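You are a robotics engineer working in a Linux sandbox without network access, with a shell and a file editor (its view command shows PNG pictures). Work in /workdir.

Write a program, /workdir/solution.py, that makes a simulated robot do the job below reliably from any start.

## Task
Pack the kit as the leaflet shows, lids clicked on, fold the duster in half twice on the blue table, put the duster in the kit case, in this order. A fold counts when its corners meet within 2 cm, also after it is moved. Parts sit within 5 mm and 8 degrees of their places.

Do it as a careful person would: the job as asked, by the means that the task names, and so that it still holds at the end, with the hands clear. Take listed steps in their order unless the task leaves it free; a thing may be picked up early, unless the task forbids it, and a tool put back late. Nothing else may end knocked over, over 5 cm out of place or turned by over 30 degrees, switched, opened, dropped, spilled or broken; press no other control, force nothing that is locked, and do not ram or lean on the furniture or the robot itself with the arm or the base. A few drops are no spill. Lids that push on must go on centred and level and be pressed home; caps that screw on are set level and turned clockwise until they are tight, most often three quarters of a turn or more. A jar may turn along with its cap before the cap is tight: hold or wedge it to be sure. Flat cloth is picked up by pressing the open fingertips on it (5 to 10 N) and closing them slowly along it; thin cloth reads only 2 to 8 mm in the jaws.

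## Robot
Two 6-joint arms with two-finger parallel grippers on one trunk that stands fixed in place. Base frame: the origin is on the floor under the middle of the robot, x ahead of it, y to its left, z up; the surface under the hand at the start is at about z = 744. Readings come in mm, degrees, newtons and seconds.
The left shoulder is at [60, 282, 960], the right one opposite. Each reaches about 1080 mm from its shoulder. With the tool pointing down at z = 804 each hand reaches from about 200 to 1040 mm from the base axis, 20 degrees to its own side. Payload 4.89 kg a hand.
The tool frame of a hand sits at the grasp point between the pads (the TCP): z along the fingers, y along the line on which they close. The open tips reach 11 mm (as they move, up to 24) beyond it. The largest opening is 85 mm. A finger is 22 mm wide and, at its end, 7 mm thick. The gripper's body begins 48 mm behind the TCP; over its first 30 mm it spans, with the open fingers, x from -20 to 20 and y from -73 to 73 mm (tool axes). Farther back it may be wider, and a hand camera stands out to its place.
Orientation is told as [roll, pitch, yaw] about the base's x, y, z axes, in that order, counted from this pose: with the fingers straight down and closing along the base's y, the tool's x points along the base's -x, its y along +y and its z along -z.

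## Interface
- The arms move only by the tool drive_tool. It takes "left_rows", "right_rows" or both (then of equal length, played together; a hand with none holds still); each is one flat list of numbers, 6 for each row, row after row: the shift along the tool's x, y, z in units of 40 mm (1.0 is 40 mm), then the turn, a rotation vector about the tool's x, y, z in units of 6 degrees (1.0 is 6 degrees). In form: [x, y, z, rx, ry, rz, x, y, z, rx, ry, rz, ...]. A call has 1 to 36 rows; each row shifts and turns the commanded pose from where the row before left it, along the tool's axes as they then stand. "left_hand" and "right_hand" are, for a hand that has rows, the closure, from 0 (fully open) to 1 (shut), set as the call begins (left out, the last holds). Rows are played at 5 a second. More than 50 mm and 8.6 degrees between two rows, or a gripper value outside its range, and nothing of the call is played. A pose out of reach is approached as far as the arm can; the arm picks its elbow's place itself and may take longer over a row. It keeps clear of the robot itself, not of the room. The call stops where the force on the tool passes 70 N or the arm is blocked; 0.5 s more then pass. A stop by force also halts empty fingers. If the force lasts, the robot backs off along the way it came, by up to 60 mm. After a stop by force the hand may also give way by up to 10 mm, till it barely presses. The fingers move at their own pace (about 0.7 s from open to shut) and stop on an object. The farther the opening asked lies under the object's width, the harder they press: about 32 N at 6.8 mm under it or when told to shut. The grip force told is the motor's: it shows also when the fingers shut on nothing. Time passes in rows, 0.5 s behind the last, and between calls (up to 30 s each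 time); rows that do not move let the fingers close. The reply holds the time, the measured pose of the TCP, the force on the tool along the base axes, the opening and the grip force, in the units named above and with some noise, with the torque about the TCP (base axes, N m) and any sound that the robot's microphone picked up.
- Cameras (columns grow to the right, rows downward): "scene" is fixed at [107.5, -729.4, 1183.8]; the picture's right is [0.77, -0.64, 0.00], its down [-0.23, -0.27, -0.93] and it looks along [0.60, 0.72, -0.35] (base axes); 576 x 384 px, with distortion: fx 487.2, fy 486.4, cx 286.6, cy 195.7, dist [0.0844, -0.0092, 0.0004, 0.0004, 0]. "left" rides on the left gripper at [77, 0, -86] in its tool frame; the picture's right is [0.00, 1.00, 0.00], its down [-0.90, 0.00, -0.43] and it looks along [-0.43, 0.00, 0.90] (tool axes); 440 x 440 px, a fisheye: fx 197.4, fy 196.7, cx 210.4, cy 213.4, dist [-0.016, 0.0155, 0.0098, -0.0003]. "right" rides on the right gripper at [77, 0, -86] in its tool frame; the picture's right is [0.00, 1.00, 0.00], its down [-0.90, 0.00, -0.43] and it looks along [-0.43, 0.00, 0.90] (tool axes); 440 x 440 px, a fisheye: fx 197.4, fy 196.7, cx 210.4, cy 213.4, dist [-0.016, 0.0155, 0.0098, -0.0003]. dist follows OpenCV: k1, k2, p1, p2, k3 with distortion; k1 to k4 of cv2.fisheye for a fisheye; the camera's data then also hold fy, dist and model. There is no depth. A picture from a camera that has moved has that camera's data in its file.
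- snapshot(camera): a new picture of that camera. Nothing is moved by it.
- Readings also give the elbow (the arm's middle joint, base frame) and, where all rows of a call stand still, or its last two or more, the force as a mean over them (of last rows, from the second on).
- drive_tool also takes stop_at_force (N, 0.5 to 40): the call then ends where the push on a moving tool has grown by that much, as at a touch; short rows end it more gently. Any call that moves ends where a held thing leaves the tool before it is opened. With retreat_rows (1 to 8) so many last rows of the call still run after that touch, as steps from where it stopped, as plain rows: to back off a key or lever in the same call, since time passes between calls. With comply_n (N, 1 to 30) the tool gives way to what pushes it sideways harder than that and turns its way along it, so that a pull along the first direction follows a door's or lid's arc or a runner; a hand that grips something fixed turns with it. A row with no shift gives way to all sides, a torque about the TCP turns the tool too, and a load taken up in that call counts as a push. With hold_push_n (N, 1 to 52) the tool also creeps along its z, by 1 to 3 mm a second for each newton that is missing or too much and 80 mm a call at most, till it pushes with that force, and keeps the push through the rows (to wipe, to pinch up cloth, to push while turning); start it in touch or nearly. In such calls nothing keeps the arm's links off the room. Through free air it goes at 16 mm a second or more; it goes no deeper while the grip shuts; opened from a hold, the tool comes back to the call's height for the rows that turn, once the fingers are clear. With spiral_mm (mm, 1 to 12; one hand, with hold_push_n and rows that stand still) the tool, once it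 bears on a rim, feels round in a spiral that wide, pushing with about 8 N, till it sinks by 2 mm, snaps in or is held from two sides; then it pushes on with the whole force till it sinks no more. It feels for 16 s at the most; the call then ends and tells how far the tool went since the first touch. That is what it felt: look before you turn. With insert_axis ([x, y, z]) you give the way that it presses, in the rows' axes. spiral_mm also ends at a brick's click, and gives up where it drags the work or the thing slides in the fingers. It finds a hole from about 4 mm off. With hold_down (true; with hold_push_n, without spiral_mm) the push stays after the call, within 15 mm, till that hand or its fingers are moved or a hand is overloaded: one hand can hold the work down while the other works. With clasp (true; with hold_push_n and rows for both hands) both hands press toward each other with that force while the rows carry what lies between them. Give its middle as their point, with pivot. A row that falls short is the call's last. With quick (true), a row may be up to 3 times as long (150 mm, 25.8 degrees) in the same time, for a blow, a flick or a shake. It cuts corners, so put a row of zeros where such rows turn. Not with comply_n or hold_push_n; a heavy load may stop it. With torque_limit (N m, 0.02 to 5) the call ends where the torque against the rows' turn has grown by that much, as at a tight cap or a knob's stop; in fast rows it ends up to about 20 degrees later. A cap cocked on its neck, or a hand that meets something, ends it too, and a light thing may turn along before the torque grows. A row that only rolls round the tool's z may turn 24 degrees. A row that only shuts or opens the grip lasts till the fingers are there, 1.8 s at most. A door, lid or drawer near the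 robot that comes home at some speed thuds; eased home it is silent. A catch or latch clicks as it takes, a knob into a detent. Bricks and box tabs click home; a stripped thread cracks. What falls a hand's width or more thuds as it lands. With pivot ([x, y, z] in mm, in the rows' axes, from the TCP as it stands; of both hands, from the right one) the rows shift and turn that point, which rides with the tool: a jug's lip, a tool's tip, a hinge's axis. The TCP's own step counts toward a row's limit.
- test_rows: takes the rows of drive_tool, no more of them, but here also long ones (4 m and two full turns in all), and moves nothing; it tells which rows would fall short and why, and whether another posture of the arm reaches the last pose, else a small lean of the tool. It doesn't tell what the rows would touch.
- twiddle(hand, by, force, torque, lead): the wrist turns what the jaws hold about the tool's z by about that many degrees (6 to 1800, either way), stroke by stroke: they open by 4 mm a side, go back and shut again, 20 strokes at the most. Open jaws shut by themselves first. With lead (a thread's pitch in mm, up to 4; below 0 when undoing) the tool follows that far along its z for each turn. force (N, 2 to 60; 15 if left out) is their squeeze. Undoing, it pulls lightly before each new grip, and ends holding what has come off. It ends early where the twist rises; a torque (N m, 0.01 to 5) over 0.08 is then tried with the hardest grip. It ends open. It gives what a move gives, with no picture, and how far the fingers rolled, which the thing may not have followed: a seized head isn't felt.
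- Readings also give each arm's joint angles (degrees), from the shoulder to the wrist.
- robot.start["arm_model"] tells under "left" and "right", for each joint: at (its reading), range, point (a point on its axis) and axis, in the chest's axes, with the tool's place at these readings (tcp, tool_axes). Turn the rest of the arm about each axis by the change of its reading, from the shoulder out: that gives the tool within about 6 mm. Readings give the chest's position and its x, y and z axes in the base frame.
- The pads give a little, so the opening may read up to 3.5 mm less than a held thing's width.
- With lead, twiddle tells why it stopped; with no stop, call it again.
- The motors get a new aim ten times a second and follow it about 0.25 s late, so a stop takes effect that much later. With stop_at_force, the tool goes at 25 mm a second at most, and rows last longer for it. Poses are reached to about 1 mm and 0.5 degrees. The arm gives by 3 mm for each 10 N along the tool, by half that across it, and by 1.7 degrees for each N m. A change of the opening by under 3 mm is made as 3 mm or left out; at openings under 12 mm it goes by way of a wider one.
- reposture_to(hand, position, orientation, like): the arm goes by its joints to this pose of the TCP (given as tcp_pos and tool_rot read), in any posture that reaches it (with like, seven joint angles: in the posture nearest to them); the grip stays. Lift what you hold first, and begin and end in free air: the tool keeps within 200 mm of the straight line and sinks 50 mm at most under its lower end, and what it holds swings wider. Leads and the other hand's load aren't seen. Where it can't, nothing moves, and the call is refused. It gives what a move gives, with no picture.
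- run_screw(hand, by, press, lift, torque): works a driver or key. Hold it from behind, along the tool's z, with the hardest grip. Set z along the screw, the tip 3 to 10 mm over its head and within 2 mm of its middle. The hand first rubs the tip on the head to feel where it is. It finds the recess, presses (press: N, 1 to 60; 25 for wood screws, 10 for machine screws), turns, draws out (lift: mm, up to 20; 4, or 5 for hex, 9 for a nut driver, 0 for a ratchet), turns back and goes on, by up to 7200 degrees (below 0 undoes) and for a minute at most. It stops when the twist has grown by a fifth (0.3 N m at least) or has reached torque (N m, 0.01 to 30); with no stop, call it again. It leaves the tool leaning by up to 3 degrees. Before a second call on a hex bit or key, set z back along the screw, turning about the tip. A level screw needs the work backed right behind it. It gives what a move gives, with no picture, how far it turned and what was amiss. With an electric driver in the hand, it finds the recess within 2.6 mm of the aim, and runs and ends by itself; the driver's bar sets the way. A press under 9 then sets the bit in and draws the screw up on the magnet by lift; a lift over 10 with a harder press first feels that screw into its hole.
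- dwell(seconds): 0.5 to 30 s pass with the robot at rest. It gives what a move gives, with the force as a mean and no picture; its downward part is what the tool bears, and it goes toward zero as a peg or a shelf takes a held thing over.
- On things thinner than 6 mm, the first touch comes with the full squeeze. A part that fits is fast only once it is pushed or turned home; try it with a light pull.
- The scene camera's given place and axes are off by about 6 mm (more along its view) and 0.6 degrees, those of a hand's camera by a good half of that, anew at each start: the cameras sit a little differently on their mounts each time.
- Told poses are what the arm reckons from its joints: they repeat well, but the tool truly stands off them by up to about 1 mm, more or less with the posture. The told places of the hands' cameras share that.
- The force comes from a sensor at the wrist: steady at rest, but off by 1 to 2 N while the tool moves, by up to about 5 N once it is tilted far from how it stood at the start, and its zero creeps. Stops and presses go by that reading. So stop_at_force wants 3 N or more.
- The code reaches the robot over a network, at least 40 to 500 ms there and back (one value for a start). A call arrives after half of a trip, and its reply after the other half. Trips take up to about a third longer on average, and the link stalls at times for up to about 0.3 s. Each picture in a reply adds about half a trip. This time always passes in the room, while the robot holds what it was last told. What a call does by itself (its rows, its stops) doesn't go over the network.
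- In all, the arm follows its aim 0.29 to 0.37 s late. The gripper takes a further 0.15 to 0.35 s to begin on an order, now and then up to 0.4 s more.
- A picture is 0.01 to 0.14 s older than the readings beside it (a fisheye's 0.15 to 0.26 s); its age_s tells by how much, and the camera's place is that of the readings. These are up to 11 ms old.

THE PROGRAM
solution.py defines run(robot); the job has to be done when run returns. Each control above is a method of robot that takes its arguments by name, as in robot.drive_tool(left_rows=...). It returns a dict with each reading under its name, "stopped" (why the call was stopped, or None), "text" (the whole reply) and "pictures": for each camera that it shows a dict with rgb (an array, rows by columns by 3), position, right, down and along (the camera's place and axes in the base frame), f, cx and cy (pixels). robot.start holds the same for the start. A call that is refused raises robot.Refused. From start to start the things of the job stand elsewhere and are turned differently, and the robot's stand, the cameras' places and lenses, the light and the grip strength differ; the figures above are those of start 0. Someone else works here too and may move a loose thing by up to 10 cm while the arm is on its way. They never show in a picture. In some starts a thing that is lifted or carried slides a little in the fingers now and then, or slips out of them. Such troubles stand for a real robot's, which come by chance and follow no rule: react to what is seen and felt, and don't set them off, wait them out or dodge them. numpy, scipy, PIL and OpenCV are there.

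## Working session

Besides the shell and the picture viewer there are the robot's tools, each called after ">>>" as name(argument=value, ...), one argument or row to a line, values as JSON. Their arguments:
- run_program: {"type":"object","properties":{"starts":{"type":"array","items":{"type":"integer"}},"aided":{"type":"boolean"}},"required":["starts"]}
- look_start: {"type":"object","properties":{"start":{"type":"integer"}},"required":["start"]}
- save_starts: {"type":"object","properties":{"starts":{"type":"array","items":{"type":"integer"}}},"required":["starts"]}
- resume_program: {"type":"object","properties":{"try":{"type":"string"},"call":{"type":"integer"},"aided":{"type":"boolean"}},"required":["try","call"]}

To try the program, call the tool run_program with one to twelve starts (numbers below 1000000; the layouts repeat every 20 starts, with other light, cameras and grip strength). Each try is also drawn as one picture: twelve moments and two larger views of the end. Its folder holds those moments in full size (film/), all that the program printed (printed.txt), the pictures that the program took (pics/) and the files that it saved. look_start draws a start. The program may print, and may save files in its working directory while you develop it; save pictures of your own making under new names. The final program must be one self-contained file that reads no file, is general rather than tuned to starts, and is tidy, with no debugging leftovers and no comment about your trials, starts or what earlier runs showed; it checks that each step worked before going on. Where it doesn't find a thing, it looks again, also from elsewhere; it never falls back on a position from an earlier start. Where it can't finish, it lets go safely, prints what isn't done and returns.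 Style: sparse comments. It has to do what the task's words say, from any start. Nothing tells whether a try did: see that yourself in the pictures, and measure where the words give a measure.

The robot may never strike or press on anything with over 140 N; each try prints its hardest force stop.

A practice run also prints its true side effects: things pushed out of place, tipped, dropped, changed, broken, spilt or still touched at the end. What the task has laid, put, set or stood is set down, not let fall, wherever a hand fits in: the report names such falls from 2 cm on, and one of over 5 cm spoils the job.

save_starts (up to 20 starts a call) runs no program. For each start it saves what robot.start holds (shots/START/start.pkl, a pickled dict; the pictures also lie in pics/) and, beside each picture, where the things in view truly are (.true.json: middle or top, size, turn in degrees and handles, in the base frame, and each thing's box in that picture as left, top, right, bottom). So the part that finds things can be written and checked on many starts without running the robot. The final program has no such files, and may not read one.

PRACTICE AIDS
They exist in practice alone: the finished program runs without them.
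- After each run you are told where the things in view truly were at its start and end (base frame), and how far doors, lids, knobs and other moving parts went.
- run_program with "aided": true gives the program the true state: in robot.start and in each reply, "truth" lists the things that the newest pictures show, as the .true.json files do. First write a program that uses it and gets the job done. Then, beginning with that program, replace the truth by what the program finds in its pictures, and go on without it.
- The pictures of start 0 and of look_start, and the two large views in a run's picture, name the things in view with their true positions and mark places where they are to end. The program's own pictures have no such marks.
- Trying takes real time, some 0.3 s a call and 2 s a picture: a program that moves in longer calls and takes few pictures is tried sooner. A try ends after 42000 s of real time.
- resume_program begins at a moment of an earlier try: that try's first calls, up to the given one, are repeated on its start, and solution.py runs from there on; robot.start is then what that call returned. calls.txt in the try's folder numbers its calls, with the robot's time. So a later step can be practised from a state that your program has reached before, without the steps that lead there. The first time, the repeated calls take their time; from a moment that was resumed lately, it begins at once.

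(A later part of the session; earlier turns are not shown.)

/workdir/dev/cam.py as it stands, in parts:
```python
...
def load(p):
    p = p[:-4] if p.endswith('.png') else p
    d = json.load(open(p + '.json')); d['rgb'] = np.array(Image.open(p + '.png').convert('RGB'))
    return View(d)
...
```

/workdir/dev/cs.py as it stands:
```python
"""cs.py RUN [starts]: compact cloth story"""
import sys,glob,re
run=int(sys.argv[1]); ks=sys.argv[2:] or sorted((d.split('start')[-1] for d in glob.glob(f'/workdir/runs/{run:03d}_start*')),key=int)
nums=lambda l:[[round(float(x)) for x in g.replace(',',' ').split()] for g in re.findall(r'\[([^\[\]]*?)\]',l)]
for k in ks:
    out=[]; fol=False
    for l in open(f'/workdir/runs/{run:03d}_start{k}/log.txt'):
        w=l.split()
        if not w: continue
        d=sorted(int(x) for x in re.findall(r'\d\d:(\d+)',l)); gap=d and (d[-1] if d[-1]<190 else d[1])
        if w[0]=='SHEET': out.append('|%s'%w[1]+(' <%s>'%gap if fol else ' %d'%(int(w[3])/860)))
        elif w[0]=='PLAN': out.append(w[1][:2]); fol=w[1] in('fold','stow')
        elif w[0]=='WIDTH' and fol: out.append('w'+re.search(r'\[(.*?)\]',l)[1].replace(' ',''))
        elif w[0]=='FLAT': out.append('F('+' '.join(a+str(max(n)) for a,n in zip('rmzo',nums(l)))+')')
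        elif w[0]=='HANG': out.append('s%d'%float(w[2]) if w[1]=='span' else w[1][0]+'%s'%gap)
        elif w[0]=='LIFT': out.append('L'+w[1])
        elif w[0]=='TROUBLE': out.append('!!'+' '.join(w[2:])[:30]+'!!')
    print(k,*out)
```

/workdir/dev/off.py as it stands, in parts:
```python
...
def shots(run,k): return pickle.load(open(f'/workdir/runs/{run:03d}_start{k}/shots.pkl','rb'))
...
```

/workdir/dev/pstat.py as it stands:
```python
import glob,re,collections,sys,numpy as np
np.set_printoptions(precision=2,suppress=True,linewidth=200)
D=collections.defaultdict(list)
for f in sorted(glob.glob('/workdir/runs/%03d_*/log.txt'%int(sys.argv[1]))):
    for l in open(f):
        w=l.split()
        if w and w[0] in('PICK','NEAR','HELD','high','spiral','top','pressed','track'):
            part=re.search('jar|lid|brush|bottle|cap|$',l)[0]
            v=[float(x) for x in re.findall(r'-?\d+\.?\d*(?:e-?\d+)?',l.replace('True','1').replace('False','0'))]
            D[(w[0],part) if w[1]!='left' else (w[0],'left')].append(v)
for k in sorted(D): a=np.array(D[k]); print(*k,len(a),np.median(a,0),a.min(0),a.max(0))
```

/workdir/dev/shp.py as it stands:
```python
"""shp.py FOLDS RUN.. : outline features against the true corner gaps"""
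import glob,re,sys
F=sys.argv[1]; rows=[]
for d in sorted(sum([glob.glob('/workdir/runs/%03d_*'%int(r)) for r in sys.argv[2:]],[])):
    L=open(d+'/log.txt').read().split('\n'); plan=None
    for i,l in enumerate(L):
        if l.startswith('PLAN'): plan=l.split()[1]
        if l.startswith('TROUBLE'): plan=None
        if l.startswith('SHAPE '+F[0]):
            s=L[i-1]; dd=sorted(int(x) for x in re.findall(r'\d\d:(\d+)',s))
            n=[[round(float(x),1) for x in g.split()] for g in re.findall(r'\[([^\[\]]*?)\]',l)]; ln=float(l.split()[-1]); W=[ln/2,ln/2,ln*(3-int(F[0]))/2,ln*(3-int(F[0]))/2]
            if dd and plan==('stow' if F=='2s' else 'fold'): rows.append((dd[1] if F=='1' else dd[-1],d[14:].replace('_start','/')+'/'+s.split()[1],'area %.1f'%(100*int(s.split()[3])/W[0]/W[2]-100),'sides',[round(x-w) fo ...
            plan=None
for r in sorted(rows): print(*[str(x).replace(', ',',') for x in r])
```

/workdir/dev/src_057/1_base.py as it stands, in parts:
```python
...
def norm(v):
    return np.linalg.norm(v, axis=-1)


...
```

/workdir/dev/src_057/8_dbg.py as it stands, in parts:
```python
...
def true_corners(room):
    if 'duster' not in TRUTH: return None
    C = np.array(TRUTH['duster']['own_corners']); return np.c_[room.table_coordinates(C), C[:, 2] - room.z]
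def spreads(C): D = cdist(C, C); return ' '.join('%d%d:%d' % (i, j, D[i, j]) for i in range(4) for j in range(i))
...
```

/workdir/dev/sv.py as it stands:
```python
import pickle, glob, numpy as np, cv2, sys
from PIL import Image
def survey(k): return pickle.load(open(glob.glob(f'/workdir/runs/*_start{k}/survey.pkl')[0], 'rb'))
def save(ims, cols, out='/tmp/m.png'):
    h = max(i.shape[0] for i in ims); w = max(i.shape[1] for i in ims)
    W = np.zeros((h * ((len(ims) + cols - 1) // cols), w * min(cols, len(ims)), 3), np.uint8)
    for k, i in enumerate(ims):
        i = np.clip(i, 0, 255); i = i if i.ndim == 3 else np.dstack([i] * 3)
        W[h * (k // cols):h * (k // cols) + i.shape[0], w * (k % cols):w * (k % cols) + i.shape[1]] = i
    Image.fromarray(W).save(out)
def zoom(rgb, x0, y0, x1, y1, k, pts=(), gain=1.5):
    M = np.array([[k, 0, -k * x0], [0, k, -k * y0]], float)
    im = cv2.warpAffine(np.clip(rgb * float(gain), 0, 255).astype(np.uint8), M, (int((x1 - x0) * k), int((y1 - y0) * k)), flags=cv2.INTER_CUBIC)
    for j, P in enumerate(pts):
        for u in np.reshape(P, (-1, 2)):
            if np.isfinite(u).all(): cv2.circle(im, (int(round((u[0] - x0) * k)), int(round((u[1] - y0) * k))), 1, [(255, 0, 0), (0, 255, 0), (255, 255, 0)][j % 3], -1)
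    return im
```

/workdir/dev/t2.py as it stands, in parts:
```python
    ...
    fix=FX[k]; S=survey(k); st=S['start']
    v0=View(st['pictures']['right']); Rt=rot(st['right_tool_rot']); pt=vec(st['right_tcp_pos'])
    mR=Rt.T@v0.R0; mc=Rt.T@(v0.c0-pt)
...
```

```bash
cd /workdir && python3 dev/cs.py 62
```

```text
104 !!jar the black jar does not go !! |0 25 dr |1 54 sp s117 |2 41 sp s-100 |3 61 sp s260 |4 98 F(r7 m8 z5 o9) |5 100 F(r6 m4 z5 o5) fo w2.8,2.8 h10 |6 <7> fo L33 a7 p20 w3.7,3.9 h37 |7 <12> |8 <13> st w4.4 c14 u14 l13 |9 <12> !!DONE!! |10 <12> dr !!stopped in row 14 (right hand)!! |11 27 dr |12 36 sp s-246 |13 94 sp s236 |14 97 sp s253 |15 96 sp s-253 |16 99 F(r10 m5 z10 o6) |17 100 F(r7 m6 z8 o6) fo w2.3,2.3 h17 |18 <7> fo L24 a8 p14 w3.9,2.8 h20 |19 <19>
105 !!the brush has been moved!! !!stopped in row 7 (right hand):!! |0 32 dr |1 49 sp s93 |2 46 sp s-177 |3 81 sp s256 |4 100 F(r5 m5 z7 o3) fo w2.8,2.4 h31 |5 <10> fo L24 a10 p14 w4.8,4.0 h34 |6 <12> |7 <15> st w4.4 c10 u9 l13 |8 <16> !!DONE!! |9 <16> dr |10 25 sp s103 |11 23 sp !!the fingers missed the duster!! |12 23 dr |13 40 sp s101 |14 40 sp s-202 |15 41 dr |16 26 sp s-143 |17 59 sp !!the fingers missed the duster!! |18 60 sp s245 |19 76 sp s-213
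106 |0 24 dr |1 46 sp s187 |2 78 sp s261 |3 96 sp s249 |4 98 F(r3 m6 z4 o4) fo w2.5,2.5 h8 |5 <6> fo L24 a6 p8 w4.4,5.1 h14 |6 <10> |7 <11> |8 <11> st w4.0 c13 u13 l12 |9 <11> !!DONE!! |10 <11> dr |11 24 sp s-125 |12 45 sp s195 |13 80 sp s259 |14 100 F(r5 m4 z5 o2) fo w2.9,2.5 h18 |15 <5> fo L24 a5 p21 w4.8,3.6 h42 |16 <13> |17 <16> st w4.0 c11 u11 l20 |18 <21> !!DONE!!
107 |0 24 dr |1 54 sp s185 |2 70 sp s-253 |3 97 F(r16 m21 z1 o52) sp s255 |4 99 F(r4 m5 z1 o10) fo w2.4,2.4 h9 |5 <6> fo L24 a5 p6 w4.9,3.2 h17 |6 <8> |7 <9> st w4.1 c9 u9 l10 |8 <10> !!DONE!! |9 <10> dr !!the fingers missed the duster!! |10 25 dr |11 40 sp s189 |12 49 dr |13 65 sp s237 |14 76 sp s202 |15 81 sp s258 |16 100 F(r4 m6 z1 o6) fo w2.4,2.4 h12 |17 <6> fo L24 a6 p15 w3.2,2.4 h24 |18 <23> dr |19 37 sp s-222
108 !!jar the black jar is not where!! !!the cap is not home!! |0 24 dr |1 56 sp s140 |2 64 sp s253 |3 100 F(r2 m5 z3 o10) fo w2.7,2.4 h6 |4 <2> fo L24 a2 p2 w5.1,5.7 h15 |5 <10> |6 <10> |7 <10> st w4.1 c9 u9 l8 |8 <7> !!DONE!! |9 <7> dr |10 39 sp s220 |11 96 sp s257 |12 100 F(r5 m6 z5 o4) fo w2.4,2.4 h9 |13 <7> fo L24 a7 p10 w4.9,4.1 h19 |14 <10> |15 <12> st w4.1 c11 u11 l11 |16 <11> !!DONE!!
109 |0 29 dr |1 44 sp s99 |2 44 sp s-210 |3 85 sp s256 |4 98 F(r4 m11 z2 o7) |5 99 F(r4 m7 z3 o7) fo w2.4,2.4 h19 |6 <10> fo L24 a11 p24 w5.6,2.4 h35 |7 <39> dr |8 43 sp s-237 |9 48 sp s120 |10 50 dr |11 42 sp s251 |12 50 sp s-206 |13 84 sp s-213 |14 76 sp s217 |15 98 F(r20 m21 z16 o41) sp s-259 |16 91 sp s219 |17 97 sp s-257 |18 97 sp s224 |19 100 F(r15 m17 z14 o32)
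110 !!jar the brown jar is not where!! !!stopped in row 17 (right hand)!! !!stopped in row 9 (right hand):!! |0 25 dr |1 44 sp s119 |2 53 sp s-154 |3 84 sp s263 |4 100 F(r5 m2 z6 o3) fo w2.9,2.9 h14 |5 <2> fo L24 a2 p9 w3.2,4.3 h21 |6 <9> |7 <9> st w4.0 c10 u9 l9 |8 <9> !!DONE!! |9 <9> dr |10 45 sp s227 |11 57 sp s-229 |12 63 sp s257 |13 99 F(r4 m5 z5 o5) fo w2.9,2.5 h9 |14 <7> fo L24 a7 p8 w5.0,2.5 h28 |15 <24> dr |16 40 sp s-194 |17 95 F(r7 m23 z5 o50) sp s-252 |18 99 F(r8 m9 z3 o6) |19 100 F(r3 m5 z3 o2) fo w2.5,2.9 h19
111 !!jar the black jar is not where!! |0 31 dr |1 54 sp s157 |2 72 sp s-257 |3 92 sp s256 |4 96 sp s-263 |5 94 sp s-251 |6 97 sp s253 |7 92 sp s-252 |8 99 F(r3 m5 z4 o4) fo w2.9,2.9 h5 |9 <4> fo L24 a6 p5 w2.3,6.0 h18 |10 <19> |11 <19> st w4.4 c19 u20 l19 |12 <19> !!DONE!! |13 <19> dr |14 28 sp s-116 |15 40 sp s227 |16 57 dr |17 42 sp s105 |18 51 sp s-106 |19 57 dr
112 !!jar stopped in row 5 (right ha!! |0 23 dr |1 52 sp !!the fingers missed the duster!! |2 56 sp s116 |3 48 dr |4 41 sp s137 |5 38 sp s-188 |6 85 sp s252 |7 99 F(r1 m5 z3 o1) fo w2.3,2.3 h7 |8 <5> fo L33 a5 p8 w5.7,3.0 h32 |9 <20> dr |10 25 sp s-113 |11 34 sp !!the fingers missed the duster!! |12 35 dr |13 41 sp s165 |14 67 sp s-259 |15 99 F(r1 m7 z3 o6) fo w2.7,2.3 h6 |16 <4> fo L33 a3 p10 w3.0,4.9 h24 |17 <11> |18 <11> st w4.2 c12 u12 l12 |19 <10> !!DONE!!
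113 !!jar stopped in row 11 (right h!! !!jar the black jar is not where!! !!jar the black jar is not home!! !!jar stopped in row 4 (right ha!! !!jar stopped in row 5 (right ha!! !!stopped in row 5 (left hand): !! !!the bottle does not go in!! |0 24 dr |1 52 sp s254 |2 68 sp s-262 |3 98 sp s-258 |4 100 F(r10 m4 z8 o3) |5 100 F(r12 m4 z9 o3) fo w2.8,2.5 h10 |6 <4> fo L24 a4 p5 w3.7,6.5 h13 |7 <14> |8 <15> st w4.3 c16 u15 l15 |9 <13> !!DONE!! |10 <13> dr |11 33 sp s137 |12 93 sp s-262 |13 100 F(r11 m4 z10 o4) |14 100 F(r6 m5 z6 o3) fo w2.5,2.8 h12 |15 <5> fo L24 a4 p3 w4.0,3.1 h35 |16 <44> dr |17 41 sp s-176 |18 48 sp s99 |19 57 dr !!the fingers missed the duster!!
114 !!jar stopped in row 10 (right h!! |0 21 dr |1 44 sp s231 |2 96 sp s262 |3 101 F(r13 m6 z16 o9) |4 101 F(r13 m4 z14 o6) fo w2.5,2.8 h20 |5 <8> fo L33 a9 p25 w2.0,2.5 h156 |6 <139> dr |7 37 sp s252 |8 83 sp s260 |9 101 F(r14 m6 z14 o10) |10 101 F(r12 m4 z11 o5) fo w2.5,2.5 h13 |11 <11> fo L33 a10 p11 w3.2,4.5 h31 |12 <10> |13 <11> st w4.0 c11 u10 l9 |14 <11> !!DONE!!
115 !!stopped in row 26 (right hand)!! |0 27 dr |1 53 sp s253 |2 73 sp s107 |3 66 sp s260 |4 99 sp s261 |5 101 F(r1 m4 z3 o3) fo w2.4,2.4 h12 |6 <5> fo L24 a6 p15 w3.1,6.8 h15 |7 <10> |8 <11> st w6.0 c11 u12 l13 |9 <13> !!DONE!! |10 <13> dr |11 21 sp s110 |12 31 sp s-115 |13 36 dr |14 37 sp s255 |15 56 sp s-199 |16 70 sp s146 |17 85 sp s257 |18 101 F(r11 m7 z12 o6) |19 101 F(r10 m10 z12 o12) fo w2.4,2.4 h17
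```

```bash
cd /workdir
cat > dev/f2.py <<'E'
"""f2.py RUN.. : the second fold in detail"""
import glob,re,sys,numpy as np
rows=[]
for d in sorted(sum([glob.glob('/workdir/runs/%03d_*'%int(r)) for r in sys.argv[1:]],[])):
    L=[l for l in open(d+'/log.txt') if l[0]!=' ']
    C=lambda l:np.array(eval(re.search(r'\[\[.*\]\]',l)[0]),float)
    for i,l in enumerate(L):
        if not l.startswith('LIFT'): continue
        s=[x for x in L[:i] if x.startswith('SHEET')][-1]; c0=C(s); nxt=[]
        for x in L[i+1:]:
            nxt.append(x)
            if x.startswith('SHEET'): break
        if not nxt[-1].startswith('SHEET'): continue
        lay=sorted([sorted((a,(a+1)%4),key=lambda q:-c0[q,1]) for a in range(4) if np.linalg.norm(c0[a]-c0[(a+1)%4])>200],key=lambda p:c0[p,2].sum())
        P=[[float(v) for v in g.split()] for g in re.findall(r'\[([^\[\]]*?)\]',L[i-1])]
        o=[d[14:].replace('_start','/')+'/'+s.split()[1],l.strip()[5:],'lean %d/%d'%tuple(np.hypot(*p[4:]) for p in P),'top-bot depth %d'%(c0[lay[1],0].mean()-c0[lay[0],0].mean())]
        for x in nxt:
            if x.startswith(('HANG arch','HANG pinched')):
                c=C(x); o.append(x[5]+' '+' '.join('%d,%d'%(c0[a,1]-c[a,1],c[b,1]-c0[b,1]) for a,b in lay))
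            if x.startswith('WIDTH'): o.append(x.strip()[6:]); w=eval(x[6:])[-1]
        o.append('=> %d'%max(int(v) for v in re.findall(r'\d\d:(\d+)',nxt[-1]))); rows.append((w,o))
for w,o in sorted(rows): print(*o,sep=' | ')
E
python3 dev/f2.py 62
```

```text
062/107/17 | 24 | lean 17/17 | top-bot depth 3 | a 3,2 2,4 | p 17,16 27,17 | [3.2, 2.4] | => 23
062/109/6 | 24 | lean 17/17 | top-bot depth 1 | a 2,1 2,3 | p 14,15 15,28 | [5.6, 2.4] | => 39
062/110/14 | 24 | lean 17/17 | top-bot depth 3 | a 3,1 2,1 | p 20,12 19,18 | [5.0, 2.5] | => 24
062/114/5 | 33 | lean 17/17 | top-bot depth 2 | a 3,0 4,2 | p 12,-1 17,15 | [2.0, 2.5] | => 139
062/104/18 | 24 | lean 17/17 | top-bot depth 1 | a 1,4 2,3 | p 15,19 16,28 | [3.9, 2.8] | => 19
062/112/8 | 33 | lean 17/17 | top-bot depth 1 | a 3,3 3,3 | p 11,20 15,23 | [5.7, 3.0] | => 20
062/113/15 | 24 | lean 17/17 | top-bot depth 3 | a 4,3 3,4 | p 15,18 14,20 | [4.0, 3.1] | => 44
062/107/5 | 24 | lean 17/17 | top-bot depth 0 | a 1,2 2,2 | p 13,18 15,20 | [4.9, 3.2] | => 8
062/106/15 | 24 | lean 17/17 | top-bot depth 1 | a 3,4 4,4 | p 19,14 35,15 | [4.8, 3.6] | => 13
062/104/6 | 33 | lean 17/17 | top-bot depth 3 | a 5,5 5,7 | p 17,16 34,17 | [3.7, 3.9] | => 12
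062/105/5 | 24 | lean 17/17 | top-bot depth 2 | a 2,1 3,3 | p 20,13 27,15 | [4.8, 4.0] | => 12
062/108/13 | 24 | lean 17/17 | top-bot depth 1 | a 2,1 2,2 | p 22,11 27,14 | [4.9, 4.1] | => 10
062/110/5 | 24 | lean 17/17 | top-bot depth 0 | a 5,3 5,4 | p 16,21 16,30 | [3.2, 4.3] | => 9
062/114/11 | 33 | lean 17/17 | top-bot depth 2 | a 6,6 6,7 | p 23,14 28,17 | [3.2, 4.5] | => 10
062/112/16 | 33 | lean 17/17 | top-bot depth 0 | a 6,6 6,7 | p 15,21 16,31 | [3.0, 4.9] | => 11
062/106/5 | 24 | lean 17/17 | top-bot depth 1 | a 3,4 3,3 | p 19,13 21,14 | [4.4, 5.1] | => 10
062/108/4 | 24 | lean 17/17 | top-bot depth 0 | a 2,3 2,2 | p 15,16 15,16 | [5.1, 5.7] | => 10
062/111/9 | 24 | lean 17/17 | top-bot depth 0 | a 3,4 3,4 | p 15,15 17,16 | [2.3, 6.0] | => 19
062/113/6 | 24 | lean 17/17 | top-bot depth 2 | a 3,5 4,5 | p 15,15 16,14 | [3.7, 6.5] | => 14
062/115/6 | 24 | lean 17/17 | top-bot depth 1 | a 4,3 4,3 | p 19,13 29,14 | [3.1, 6.8] | => 10
```

```bash
cd /workdir/dev && python3 - <<'E'
import pickle,cv2
from sv import save
ims=[]
for k in (107,109,110,112,113,114,108):
    SH=pickle.load(open(f'/workdir/runs/062_start{k}/shots.pkl','rb')); L=open(f'/workdir/runs/062_start{k}/log.txt').read().split('\n')
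    for i,l in enumerate(L):
        if l.startswith(('HANG arch','HANG pinched')):
            s=SH[int(L[i-1].split()[0][1:])]; im=cv2.resize(s['pic']['rgb'][90:290,90:330],None,fx=1.25,fy=1.25); cv2.putText(im,f"{k} {l[5:9]} {s['now']['right_gripper_width']}",(2,14),0,.5,(255,0,0)); ims.append(im)
save(ims[:24],6)
E
```

```text
(no output)
```

View /tmp/m.png

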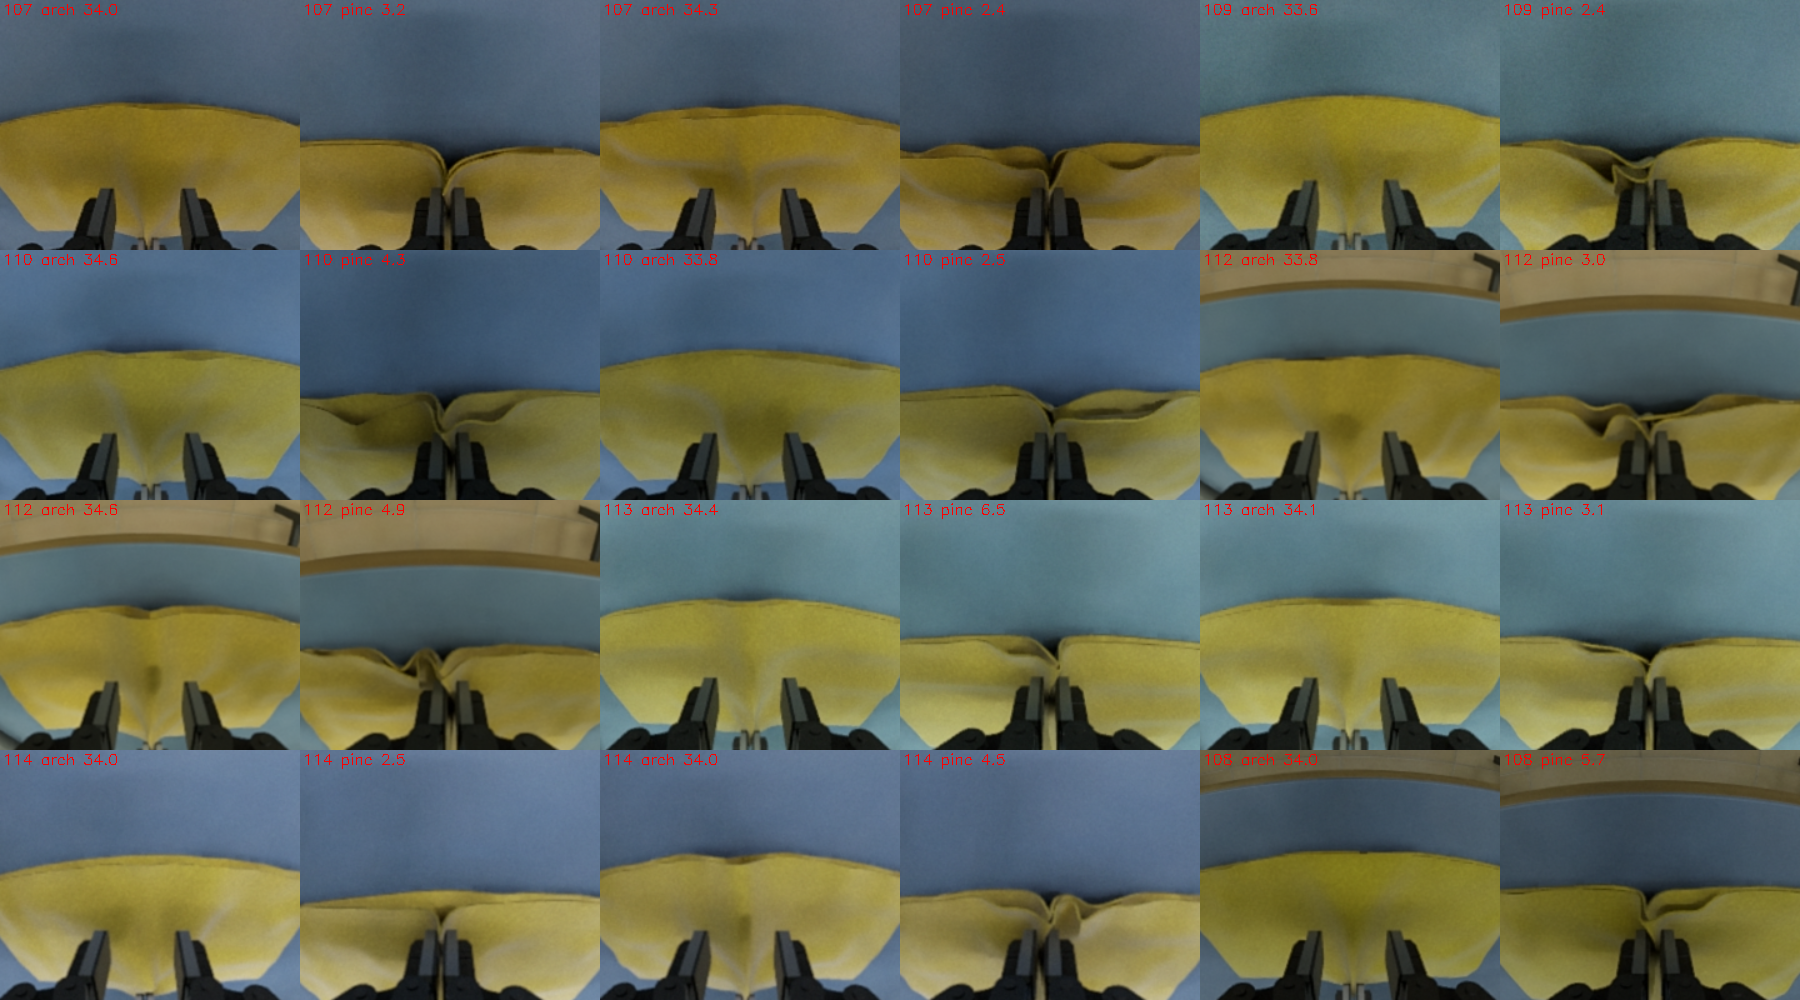

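```bash
cd /workdir && cat > dev/st.py <<'E'
"""st.py RUN.. : the corners in the clasp (across, depth from the fingertips), bottom layer first"""
import glob,re,sys,pickle,numpy as np
from scipy.spatial.transform import Rotation
from scipy.spatial.distance import pdist
for d in sorted(sum([glob.glob('/workdir/runs/%03d_*'%int(r)) for r in sys.argv[1:]],[])):
    L=open(d+'/log.txt').read().split('\n'); SH=None; o=[]
    for i,l in enumerate(L):
        if l.startswith(('HANG clasped','HANG up','HANG laid')):
            SH=SH or pickle.load(open(d+'/shots.pkl','rb')); s=SH[int(L[i-1].split()[0][1:])]; n=s['now']
            R=Rotation.from_euler('xyz',n['right_tool_rot'],degrees=True).as_matrix()@np.diag([-1,1,-1]); C=np.array(s['T']['duster']['own_corners'])
            if l[5]=='c':
                c0=np.array(eval(re.search(r'\[\[.*\]\]',[x for x in L[:i] if x.startswith('SHEET')][-1])[0])); order=np.argsort(c0[:,2]); o=[d[14:].replace('_start','/'),'d%d z%d'%(c0[:,0].min(),c0[:,2].min())]
            q=((C-n['right_tcp_pos'])@R)[order]
            if l[5]!='u': o.append(l[5]+' '+' '.join('%d,%d'%(x,24.6-z) for x,y,z in q)+' w%.1f'%n['right_gripper_width'])
        elif l.startswith('SHEET') and o:
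            c=np.array(eval(re.search(r'\[\[.*\]\]',l)[0])); print(*o,'=> %d flat %d adj %d z%s'%(pdist(c).max(),pdist(c[:,:2]).max(),np.linalg.norm(c-np.roll(c,1,0),axis=1).max(),c[order,2]),sep=' | '); o=[]
E
python3 dev/st.py 57 62; python3 dev/shp.py 2s 46 57 62 | tail -12;  python3 dev/shp.py 2 62
```

```text
057/102 | d-23 z1 | c -2,13 11,7 -2,17 8,15 w4.8 | l -7,14 7,7 -7,18 10,15 w3.9 | => 18 flat 16 adj 16 z[ 7  7 12 17]
057/103 | d-27 z-1 | c -1,15 10,9 -1,19 -4,21 w5.2 | l 1,14 6,11 2,18 0,19 w4.8 | => 8 flat 7 adj 8 z[ 8  6  9 11]
057/121 | d-24 z-2 | c 7,24 0,23 0,29 5,28 w4.0 | l 3,23 -3,22 4,28 9,28 w4.0 | => 17 flat 15 adj 14 z[ 6  8 11 16]
057/86 | d-30 z-9 | c 4,9 0,19 -2,20 2,21 w4.9 | l 0,9 0,20 0,21 8,21 w4.5 | => 11 flat 10 adj 10 z[ 5  9  9 12]
057/89 | d-27 z-1 | c 8,12 0,18 -1,23 -3,24 w4.3 | l 7,12 0,17 0,23 -3,23 w4.1 | => 11 flat 7 adj 11 z[ 6 11 14 15]
057/90 | d-24 z-4 | c -9,13 0,19 -1,18 20,3 w4.4 | l -7,16 0,20 0,17 54,-44 w4.0 | => 102 flat 102 adj 101 z[ 7  9 11  5]
057/91 | d-26 z-7 | c 6,14 0,20 -6,20 3,22 w4.3 | l 4,14 0,20 -5,20 4,22 w4.0 | => 13 flat 13 adj 11 z[ 4  5  8 13]
057/92 | d-25 z-4 | c 9,12 0,15 -1,22 1,23 w4.0 | l 7,11 0,14 0,22 3,23 w4.0 | => 7 flat 6 adj 7 z[ 5  8  9 11]
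062/104 | d-28 z3 | c 7,13 -1,19 -1,24 5,18 w4.4 | l 6,13 -3,18 -1,24 7,18 w3.9 | => 12 flat 11 adj 12 z[ 9 12 13 18]
062/105 | d-25 z1 | c 1,16 7,13 0,21 4,19 w4.4 | l -4,17 2,14 4,21 8,18 w4.0 | => 17 flat 12 adj 14 z[ 8  8 10 20]
062/106 | d-31 z-4 | c 6,13 -1,18 -2,22 2,21 w4.0 | l 2,13 -3,18 -4,23 6,21 w4.0 | => 12 flat 11 adj 11 z[ 5  9 11 12]
062/106 | d-28 z-7 | c 4,15 -2,18 -2,22 7,16 w4.0 | l 0,15 -7,18 4,23 12,16 w4.0 | => 21 flat 18 adj 18 z[ 5  6 10 17]
062/107 | d-25 z-2 | c 4,12 -2,18 0,19 1,20 w4.1 | l 0,12 0,19 0,19 4,21 w4.1 | => 10 flat 8 adj 9 z[ 5  7 10 13]
062/108 | d-27 z-3 | c 4,16 3,21 -3,20 1,24 w4.1 | l 3,16 3,20 -2,20 3,24 w4.1 | => 7 flat 7 adj 7 z[ 8  9 11 14]
062/108 | d-28 z-2 | c 5,16 -2,20 -1,25 5,23 w4.1 | l 5,16 -1,20 -1,25 7,24 w4.1 | => 11 flat 11 adj 11 z[ 7 10 12 13]
062/110 | d-24 z-6 | c 3,18 -1,20 7,14 1,22 w4.0 | l 2,19 -1,19 6,14 1,21 w4.0 | => 9 flat 9 adj 9 z[ 5  6  4 10]
062/111 | d-24 z0 | c 9,12 -3,18 -9,16 -4,19 w4.4 | l 7,12 -3,18 -10,18 -3,19 w3.6 | => 19 flat 19 adj 14 z[ 6  9 10 12]
062/112 | d-22 z-2 | c 9,11 2,13 0,18 1,18 w4.2 | l 8,11 0,13 0,20 1,20 w3.4 | => 10 flat 10 adj 8 z[ 7  9  9 12]
062/113 | d-23 z-1 | c 11,10 -2,14 -3,17 0,18 w4.3 | l 10,11 -2,13 -4,16 0,18 w4.0 | => 13 flat 12 adj 12 z[ 5 10 12 13]
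062/114 | d-27 z-2 | c 3,12 -5,17 -1,22 3,20 w4.0 | l 2,12 -3,17 0,21 4,20 w4.0 | => 11 flat 8 adj 11 z[ 6 13 15 17]
062/115 | d-25 z-1 | c 0,23 -2,18 7,14 4,20 w6.0 | l -2,23 -7,18 4,14 5,18 w4.0 | => 13 flat 13 adj 11 z[ 7  8  6 12]
13 062/113/9 area 2.5 sides [0,2,4,4] miss 8 ex [5,5]
13 062/115/9 area 1.6 sides [-1,1,2,4] miss 7 ex [2,5]
16 046/75/9 area 3.4 sides [-1,0,7,9] miss 11 ex [7,9]
16 057/121/13 area 1.8 sides [-1,2,2,4] miss 5 ex [3,4]
16 062/105/8 area 2.0 sides [0,2,2,4] miss 6 ex [3,5]
19 046/78/8 area 2.3 sides [1,2,2,3] miss 6 ex [4,5]
19 046/79/15 area 6.0 sides [-4,3,9,12] miss 12 ex [7,11]
19 057/102/9 area 7.4 sides [-1,4,6,15] miss 9 ex [5,16]
19 062/111/12 area 2.9 sides [-7,0,8,12] miss 13 ex [7,11]
21 062/106/18 area 1.6 sides [0,0,3,3] miss 6 ex [2,6]
22 046/84/9 area 3.9 sides [-5,1,7,10] miss 10 ex [6,10]
102 057/90/13 area 3.8 sides [-9,-2,10,19] miss 18 ex [7,33]
8 062/107/6 area 3.5 sides [-1,3,4,5] miss 4 ex [4,7]
9 062/110/6 area 3.4 sides [0,2,3,6] miss 4 ex [2,7]
10 062/106/6 area 6.5 sides [3,3,5,7] miss 4 ex [5,8]
10 062/108/14 area 5.0 sides [1,4,4,6] miss 4 ex [5,8]
10 062/108/5 area 5.9 sides [2,4,5,8] miss 5 ex [6,8]
10 062/114/12 area 5.3 sides [0,4,5,8] miss 5 ex [4,8]
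10 062/115/7 area 4.5 sides [-2,3,4,9] miss 5 ex [5,8]
11 062/112/17 area 4.5 sides [1,2,3,8] miss 7 ex [4,8]
12 062/104/7 area 5.5 sides [0,3,4,11] miss 6 ex [5,10]
12 062/105/6 area 4.3 sides [-2,4,4,6] miss 4 ex [4,7]
13 062/106/16 area 4.3 sides [-1,3,5,6] miss 4 ex [3,7]
14 062/113/7 area 5.4 sides [-2,3,7,8] miss 7 ex [7,8]
19 062/104/19 area 5.3 sides [-6,6,8,10] miss 8 ex [8,9]
19 062/111/10 area 4.0 sides [-2,0,6,12] miss 14 ex [6,11]
20 062/112/9 area 6.7 sides [0,3,8,10] miss 8 ex [8,10]
23 062/107/18 area 7.5 sides [-5,2,12,16] miss 14 ex [11,16]
24 062/110/15 area 7.7 sides [-4,5,11,13] miss 12 ex [10,13]
39 062/109/7 area 10.7 sides [-2,4,14,19] miss 13 ex [12,19]
44 062/113/16 area 11.8 sides [-2,0,24,26] miss 31 ex [19,20]
139 062/114/6 area 28.5 sides [14,31,54,75] miss 60 ex [45,60]
```

```bash
cd /workdir && cat dev/src/5_pack.py; python3 dev/pstat.py 62 | cut -c1-250; grep -h "^TROUBLE" runs/057*/log.txt runs/062*/log.txt | grep -v "duster the f\|DONE" | sed 's/row [0-9]*/row/' | cut -c1-120 | sort | uniq -c
```

```text
class Packer:
    """Puts the parts in their places in the case. Heights of feet are counted from the table."""

    def __init__(self, room):
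        self.room, self.rig, self.size = room, room.rig, room.size
        self.holder, self.pitch = None, 0

    def girth(self, part):
        return 2 * part.shape.half[0] * self.size

    def holds(self, hand, part):
        return hand == self.holder and -7.5 < self.rig.width(hand) - self.girth(part) < 7

    def grasp_pose(self, part, xy, foot, yaw):
        z = self.room.z + foot + part.hold * self.size - tip_gain(self.girth(part))
        return vec(xy[:2], z, yaw, self.pitch * toward(yaw))

    def cramp(self, hand, xy, yaw):
        """The room that the arm lacks at this grasp, and the pitch of the fingers that makes it least."""
        lacks = {pitch: max(-elbow_room(hand, vec(xy, self.room.z + 25, yaw, pitch * toward(yaw))), 0)
                 for pitch in (0, -12, 12, -20, 20, -28, 28)}
        return min(lacks.values()), min(lacks, key=lacks.get)

    def freest_yaw(self, hand, part, spot):
        """The yaw at which the open hand has most room around the part."""
        ahead, half = heading(hand, spot.xy), min(self.girth(part) + 20, 85) / 2
        yaws = ahead + np.arange(-150, 151, 10) if part.shape.round else wrap(spot.yaw + vec(90, 270), ahead)
        points = self.room.obstacles(part) - vec(spot.xy, spot.floor + part.hold * self.size)
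        boxes = [((-11, -half - 9, 0), (11, half + 9, 99)), ((-20, -half - 30, 28), (20, half + 30, 199)),
                 ((-45, -73, 70), (45, 73, 199)), ((-105, -25, 88), (0, 25, 199))]

        def room_at(yaw):
            local = points @ spin(0, 0, yaw)
            gap = min(np.maximum(low - local, local - high).max(1).min() for low, high in boxes)
            return min(gap, 25) - abs(yaw - ahead) / 30 - 99 * (abs(yaw - ahead) > 160) - self.cramp(hand, spot.xy, yaw)[0]

        return max(yaws, key=room_at)

    def carry(self, hand, part, goal, clearance=20):
        """Takes the held part to the goal by the lowest way."""
        room, start, points = self.room, self.rig.pose(hand), self.room.obstacles(part)
        radius, hold = norm(part.shape.points[:, :2]).max() * self.size, part.hold * self.size
        ground = self.grasp_pose(part, goal, 0, 0)[2]
        sag = np.clip(part.shape.height * self.size - hold - clearance, 2, 25)  # it may slide in the fingers
        t = np.linspace(0, 1, 3 + int(max(norm(goal[:2] - start[:2]) / 20, abs(goal[3] - start[3]) / 7)))[:, None]
        ways = []
        for bend in np.arange(-180, 181, 45):
            way = start + (goal - start) * t
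            way[:, :2] += left_of(unit(goal[:2] - start[:2])) * bend * 4 * t * (1 - t)
            headroom = np.interp(cdist(way[:, :2], points[:, :2]), vec(radius + 22, radius + 34, 90, 112, 125),
                                 vec(-sag, hold + 30, hold + 70, hold + 88, 250))
            foot = np.maximum(points[:, 2] - headroom, 0).max(1) + clearance
            way[:, 2] = ground + foot
            astray = (np.maximum(90 - room.table_coordinates(way)[:, 0], 0) + np.maximum(distance(hand, way) - 890, 0)
                      + np.maximum(330 - distance(hand, way), 0))
            ways.append((norm(np.diff(way[:, :2], axis=0)) @ (foot + astray)[1:], way))
        way = min(ways, key=lambda w: w[0])[1]
        way[-1, 2] = max(way[-1, 2], goal[2])
        self.rig.move({hand: way}, step=28, rest=1)
        if not self.holds(hand, part):
            raise Trouble(f"the {part.name} slipped from the fingers")

    def sight(self, hand, part, spot, within):
        """Checks in a new picture that the part is still there, and tells exactly where."""
        view, z = self.rig.view(hand), self.room.z
        places = spot.xy + grid((-within, -within), (within, within), 2).reshape(-1, 2)
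        options = []
        for tilt in (0,) if part.shape is LID else (0, 90):
            match, score = best_match([view], part, places, z, self.size, tilt, spot.floor)
            place, share = fit_solid(view, part.shape, vec(match.xy, z + spot.floor), match.yaw, self.size, tilt)
            options.append((match, place, score, share))
            if share > 0.6:
                break
        spot, place, score, share = max(options, key=lambda o: o[2] + o[3] - o[0].tilt / 450)
        dbg_pick(self.room, hand, part, place, score, share, within)  #D
        if score < 0.4:
            raise Trouble(f"the {part.name} is not where it was")
        return spot._replace(xy=place[:2], yaw=place[2]) if share > 0.4 else spot

    def pick(self, hand, part):
        rig, room = self.rig, self.room
        room.park(OTHER[hand])
        spot, here = room.spots[part.name], rig.pose(hand)
        yaw = self.freest_yaw(hand, part, spot)
        self.pitch = self.cramp(hand, spot.xy, yaw)[1]
        over = vec(spot.xy + 60 * toward(yaw), room.z + 125 * self.size, yaw, self.pitch * toward(yaw))
        rig.move({hand: [vec(here[:2], max(here[2], over[2]), here[3:]), over]}, grip=self.girth(part) + 20, rest=1)
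        spot = room.spots[part.name] = self.sight(hand, part, spot, 20)
        if spot.tilt:
            self.stand_up(hand, part, spot)
            raise Trouble(f"the {part.name} had fallen over")
        grasp = self.grasp_pose(part, spot.xy, spot.floor, yaw if part.shape.round else wrap(spot.yaw + 90, yaw, 180))
        top = room.z + spot.floor + part.shape.height * self.size
        rig.move({hand: [vec(grasp[:2], over[2], grasp[3:]), vec(grasp[:2], top + 10, grasp[3:])]}, step=35, rest=1)
        if norm(self.sight(hand, part, spot, 14).xy - spot.xy) > 10 + spot.floor:
            raise Trouble(f"the {part.name} has been moved")
        self.seize(hand, part, grasp)

    def seize(self, hand, part, grasp, short=3):
        if self.rig.move({hand: grasp}, step=5, stop_at_force=6) and self.rig.pose(hand)[2] > grasp[2] + short:
            raise Trouble(f"the fingers met something at the {part.name}")
        self.rig.stay([hand], 1, grip=self.girth(part) - 10)
        self.holder = hand
        if not self.holds(hand, part):
            raise Trouble(f"the fingers missed the {part.name}")

    def lower(self, hand, goal):
        """Goes down till the touch; tells how far above the goal it came."""
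        self.rig.move({hand: goal - vec(0, 0, 8, 0, 0, 0)}, step=3, stop_at_force=4)
        return self.rig.pose(hand)[2] - goal[2]

    def let_go(self, hand, part):
        self.rig.stay([hand], 1, grip=self.girth(part) + 9)
        self.holder = None
        self.rig.shift([hand], UP * ((part.shape.height - part.hold) * self.size + 18), step=20)

    def free_place(self, hand, part, near, clearance=85):
        """Bare table that both this hand and the packing hand reach."""
        room = self.room
        cells = room.cells[::4, ::4].reshape(-1, 2)
        free = np.minimum(ndimage.distance_transform_edt(np.pad(room.bare, 1))[1:-1:4, 1:-1:4].ravel() * 3,
                          cdist(cells, self.room.obstacles(part)[:, :2]).min(1))
        far = np.maximum(np.maximum(distance(hand, cells), distance(room.packer, cells)), 1230 - cells[:, 0])
        return cells[(np.minimum(free, clearance) - np.maximum(far, 850) - norm(cells - near) / 50).argmax()]

    def set_down(self, hand, part, clearance=20):
        xy = self.free_place(hand, part, self.rig.pose(hand)[:2])
        yaw = (heading(hand, xy) + heading(self.room.packer, xy)) / 2
        self.carry(hand, part, self.grasp_pose(part, xy, 0, yaw), clearance)
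        self.lower(hand, self.grasp_pose(part, xy, 0, yaw))
        self.let_go(hand, part)
        self.room.spots[part.name] = Spot(xy, yaw + 90, 0, 0.0)

    def stand_up(self, hand, part, spot):
        """Takes a lying part with the fingers leaning toward its foot, and sets it down turned upright."""
        rig, room = self.rig, self.room
        ahead, height = heading(hand, spot.xy), part.shape.height * self.size
        yaw, hold = np.clip(wrap(spot.yaw + 180, ahead), ahead - 168, ahead + 168), max(0.4 * height, 13)
        grasp = vec(spot.xy + toward(yaw) * (height / 2 - hold), room.z + spot.floor + 7, yaw, 30 * toward(yaw))
        rig.move({hand: [grasp + vec(0, 0, 120, 0, 0, 0), grasp + vec(0, 0, 60, 0, 0, 0)]}, rest=1)
        self.seize(hand, part, grasp, short=12)
        xy = self.free_place(hand, part, room.on_table(150, 0), 140)
        yaw = heading(hand, xy) + 90 * SIDE[hand]
        goal = vec(xy, room.z + hold, yaw, -60 * toward(yaw))
        rig.move({hand: [grasp + vec(0, 0, 110, 0, 0, 0), goal + vec(0, 0, 90, 0, 0, 0), goal + vec(0, 0, 30, 0, 0, 0)]},
                 step=25)
        self.lower(hand, goal - vec(0, 0, 10, 0, 0, 0))
        rig.stay([hand], 1, grip=self.girth(part) + 20)
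        self.holder = None
        rig.shift([hand], -70 * rig.tool(hand)[1][:, 2], step=15)
        rig.move({hand: [rig.pose(hand) + vec(0, 0, 120, 0, 0, 0), vec(xy, room.z + 200, yaw, 0, 0)]})

    def put(self, hand, part):
        rig, room = self.rig, self.room
        xy, seat = room.in_case(part.along, ROW), part.seat * self.size
        yaw = wrap(room.case[2] + (0 if part.shape.round else 90), heading(hand, xy), 180)
        self.carry(hand, part, self.grasp_pose(part, xy, seat + 34, yaw))
        half, foot = part.shape.half[::-1] * self.size + 2, TIP - tip_gain(self.girth(part)) + part.hold * self.size
        view = rig.view(hand, held=[(vec(-half, foot - part.shape.height * self.size - 2), vec(half, foot + 2))])
        if not room.track_case([view]):
            raise Trouble("the case is not where it was")
        goal = self.grasp_pose(part, room.in_case(part.along, ROW), seat, wrap(room.case[2], yaw, 90))
        dbg_put(room, hand, part, goal, foot)  #D
        rig.move({hand: vec(goal[:2], min(rig.pose(hand)[2], goal[2] + 24 + part.shape.height / 3), goal[3:])}, step=15, rest=1)
        high = self.lower(hand, goal)
        dbg("high", part.name, high)  #D
        for radius in (3, 6):
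            if 3.5 < high < 15 * self.size:
                rig.stay([hand], 3, hold_push_n=10, spiral_mm=radius)
                high, before = rig.pose(hand)[2] - goal[2], high
                dbg("spiral", part.name, rig.pose(hand)[:3] - goal[:3])  #D
                if high < before - 3:
                    break
        if not -6 < high < 10:
            raise Trouble(f"the {part.name} does not go in")
        self.let_go(hand, part)
        self.press(hand, part)

    def press(self, hand, part):
        """Feels with shut fingertips that the part is down, and clicks a lid on."""
        rig, pose = self.rig, self.rig.pose(hand)
        top = vec(pose[:2], self.room.z + (part.seat + part.shape.height) * self.size, pose[3], 0, 0)
        rig.stay([hand], 1, grip=0)
        high = self.lower(hand, top)
        home = abs(high) < 3 and not part.on
        dbg("top", part.name, high)  #D
        if part.on and abs(high) < 4:
            for force in (35, 52):
                rig.stay([hand], 8, hold_push_n=force)
                home = "snap" in rig.now["text"] or "click" in rig.now["text"]
                dbg("pressed", part.name, force, rig.pose(hand)[:3] - top[:3], home)  #D
                if home:
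                    break
            home = home or rig.pose(hand)[2] - top[2] < 0.8
        rig.shift([hand], UP * (15 + 0.46 * rig.force(hand)[2]), step=15)
        if not home:
            rig.stay([hand], 1, grip=self.girth(part) + 16)
            self.seize(hand, part, self.grasp_pose(part, top, part.seat * self.size + high, top[3]))
            raise Trouble(f"the {part.name} is not home")

    def recover(self, part):
        """Sets down what a hand still holds and takes the hands up."""
        for hand in HANDS:
            if self.holds(hand, part):
                self.set_down(hand, part, 45)
        self.rig.rise(HANDS, self.room.z + 200)

    def pack(self, part):
        room, hand = self.room, self.room.packer
        for attempt in range(9):
            try:
                if attempt:
                    self.recover(part)
                    room.look_again(attempt, part)
                if part.name not in room.spots:
                    raise Trouble(f"the {part.name} was not found")
                own, other = (distance(h, room.spots[part.name].xy) for h in (hand, OTHER[hand]))
                self.pick(OTHER[hand] if own > max(890, other) or other < 300 else hand, part)
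                if self.holder != hand or self.pitch:
                    self.set_down(self.holder, part)
                    self.pick(hand, part)
                self.put(hand, part)
                room.packed.append(part.name)
                return
            except Trouble as trouble:
                reason = trouble
                dbg("TROUBLE", part.name, trouble)  #D
                pass  #D
        self.recover(part)
        raise reason
HELD bottle 13 [ 0.72  0.21 -0.72  0.  ] [-0.24 -0.38 -1.66  0.  ] [ 1.73  1.08 17.09  3.  ]
HELD brush 12 [-0.12 -0.02 -0.14  0.  ] [-1.24 -0.61 -1.7   0.  ] [1.15 0.92 5.43 1.  ]
HELD cap 13 [ 0.52  0.08 -0.54  0.  ] [-0.18 -0.66 -1.91  0.  ] [1.5  0.72 0.14 2.  ]
HELD jar 26 [ 0.61  0.01 -0.03  0.  ] [-1.01 -0.63 -1.96  0.  ] [ 3.49  0.8  19.31 19.  ]
HELD lid 24 [ 0.69 -0.06 -0.6   0.  ] [-1.17 -0.76 -1.88  0.  ] [1.77 0.55 3.16 2.  ]
PICK bottle 26 [-0.56 -0.19  0.9   0.75] [-3.03 -0.68  0.75  0.44] [0.61 1.91 0.99 1.  ]
PICK brush 30 [-1.58  0.16  0.93  0.92] [-10.34  -0.65   0.66   0.52] [0.78 1.05 1.   1.  ]
PICK cap 30 [-0.64  0.04  0.98  1.  ] [-2.58 -0.88  0.6   0.92] [0.49 0.71 1.   1.  ]
PICK jar 66 [-0.3  -0.05  0.97  0.88] [-21.75  -1.07   0.     0.03] [55.3  48.49  1.    1.  ]
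PICK left 68 [-0.3  -0.13  0.95  0.91] [ -4.87 -26.79  -0.     0.05] [33.35 51.29  1.    1.  ]
PICK lid 48 [-0.78 -0.06  0.97  0.91] [-3.84 -1.64  0.86  0.44] [1.22 0.89 1.   1.  ]
high bottle 13 [-0.23] [-1.32] [16.13]
high brush 12 [-0.21] [-0.98] [5.69]
high cap 13 [5.12] [0.67] [6.55]
high jar 26 [0.29] [-0.88] [32.38]
high lid 24 [4.8] [-2.76] [9.47]
pressed cap 12 [35.    1.52 -0.07 -0.39  1.  ] [35.    0.3  -0.89 -1.21  1.  ] [35.    2.16  1.06  0.17  1.  ]
pressed lid 24 [35.    1.1  -0.07 -1.32  1.  ] [35.   -0.12 -0.59 -2.14  1.  ] [35.    1.61  0.71 -0.45  1.  ]
spiral brush 2 [0.78 0.12 4.84] [ 0.73 -2.77  4.69] [0.83 3.01 4.99]
spiral cap 11 [ 1.38 -0.45  1.59] [-1.66 -4.95  0.67] [5.87 1.67 5.61]
spiral jar 4 [ 1.9  -1.73  3.71] [ 1.6  -2.44 -1.18] [1.98 2.21 6.08]
spiral lid 15 [1.1  0.69 0.84] [-0.98 -2.09 -0.84] [3.47 2.55 3.37]
top bottle 12 [-0.12] [-1.08] [0.33]
top brush 12 [-0.66] [-1.65] [0.08]
top cap 13 [1.45] [0.49] [5.97]
top jar 25 [-0.37] [-1.37] [8.14]
top lid 24 [0.68] [-0.34] [1.45]
track  152 [0.03 0.01 0.   0.88] [-2.26 -4.81 -1.25  0.56] [3.2  2.57 1.25 1.  ]
      4 TROUBLE black jar stopped in row (right hand): the held thing left the tool; the commanded pose is now the measured one
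      1 TROUBLE black jar the black jar does not go in
      1 TROUBLE black jar the black jar is not home
      3 TROUBLE black jar the black jar is not where it was
      1 TROUBLE bottle stopped in row (right hand): the held thing left the tool; the commanded pose is now the measured one
      3 TROUBLE bottle the bottle does not go in
      4 TROUBLE brown jar stopped in row (right hand): the held thing left the tool; the commanded pose is now the measured one
      3 TROUBLE brown jar the brown jar is not where it was
      1 TROUBLE brown lid the brown lid is not where it was
      1 TROUBLE brush stopped in row (left hand): the held thing left the tool; the commanded pose is now the measured one
      4 TROUBLE brush stopped in row (right hand): the held thing left the tool; the commanded pose is now the measured one
      2 TROUBLE brush the brush has been moved
      3 TROUBLE cap stopped in row (right hand): the held thing left the tool; the commanded pose is now the measured one
      1 TROUBLE cap the cap is not home
      1 TROUBLE cap the cap is not where it was
      1 TROUBLE duster stopped in row (right hand): the held thing left the tool; the commanded pose is now the measured one
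```

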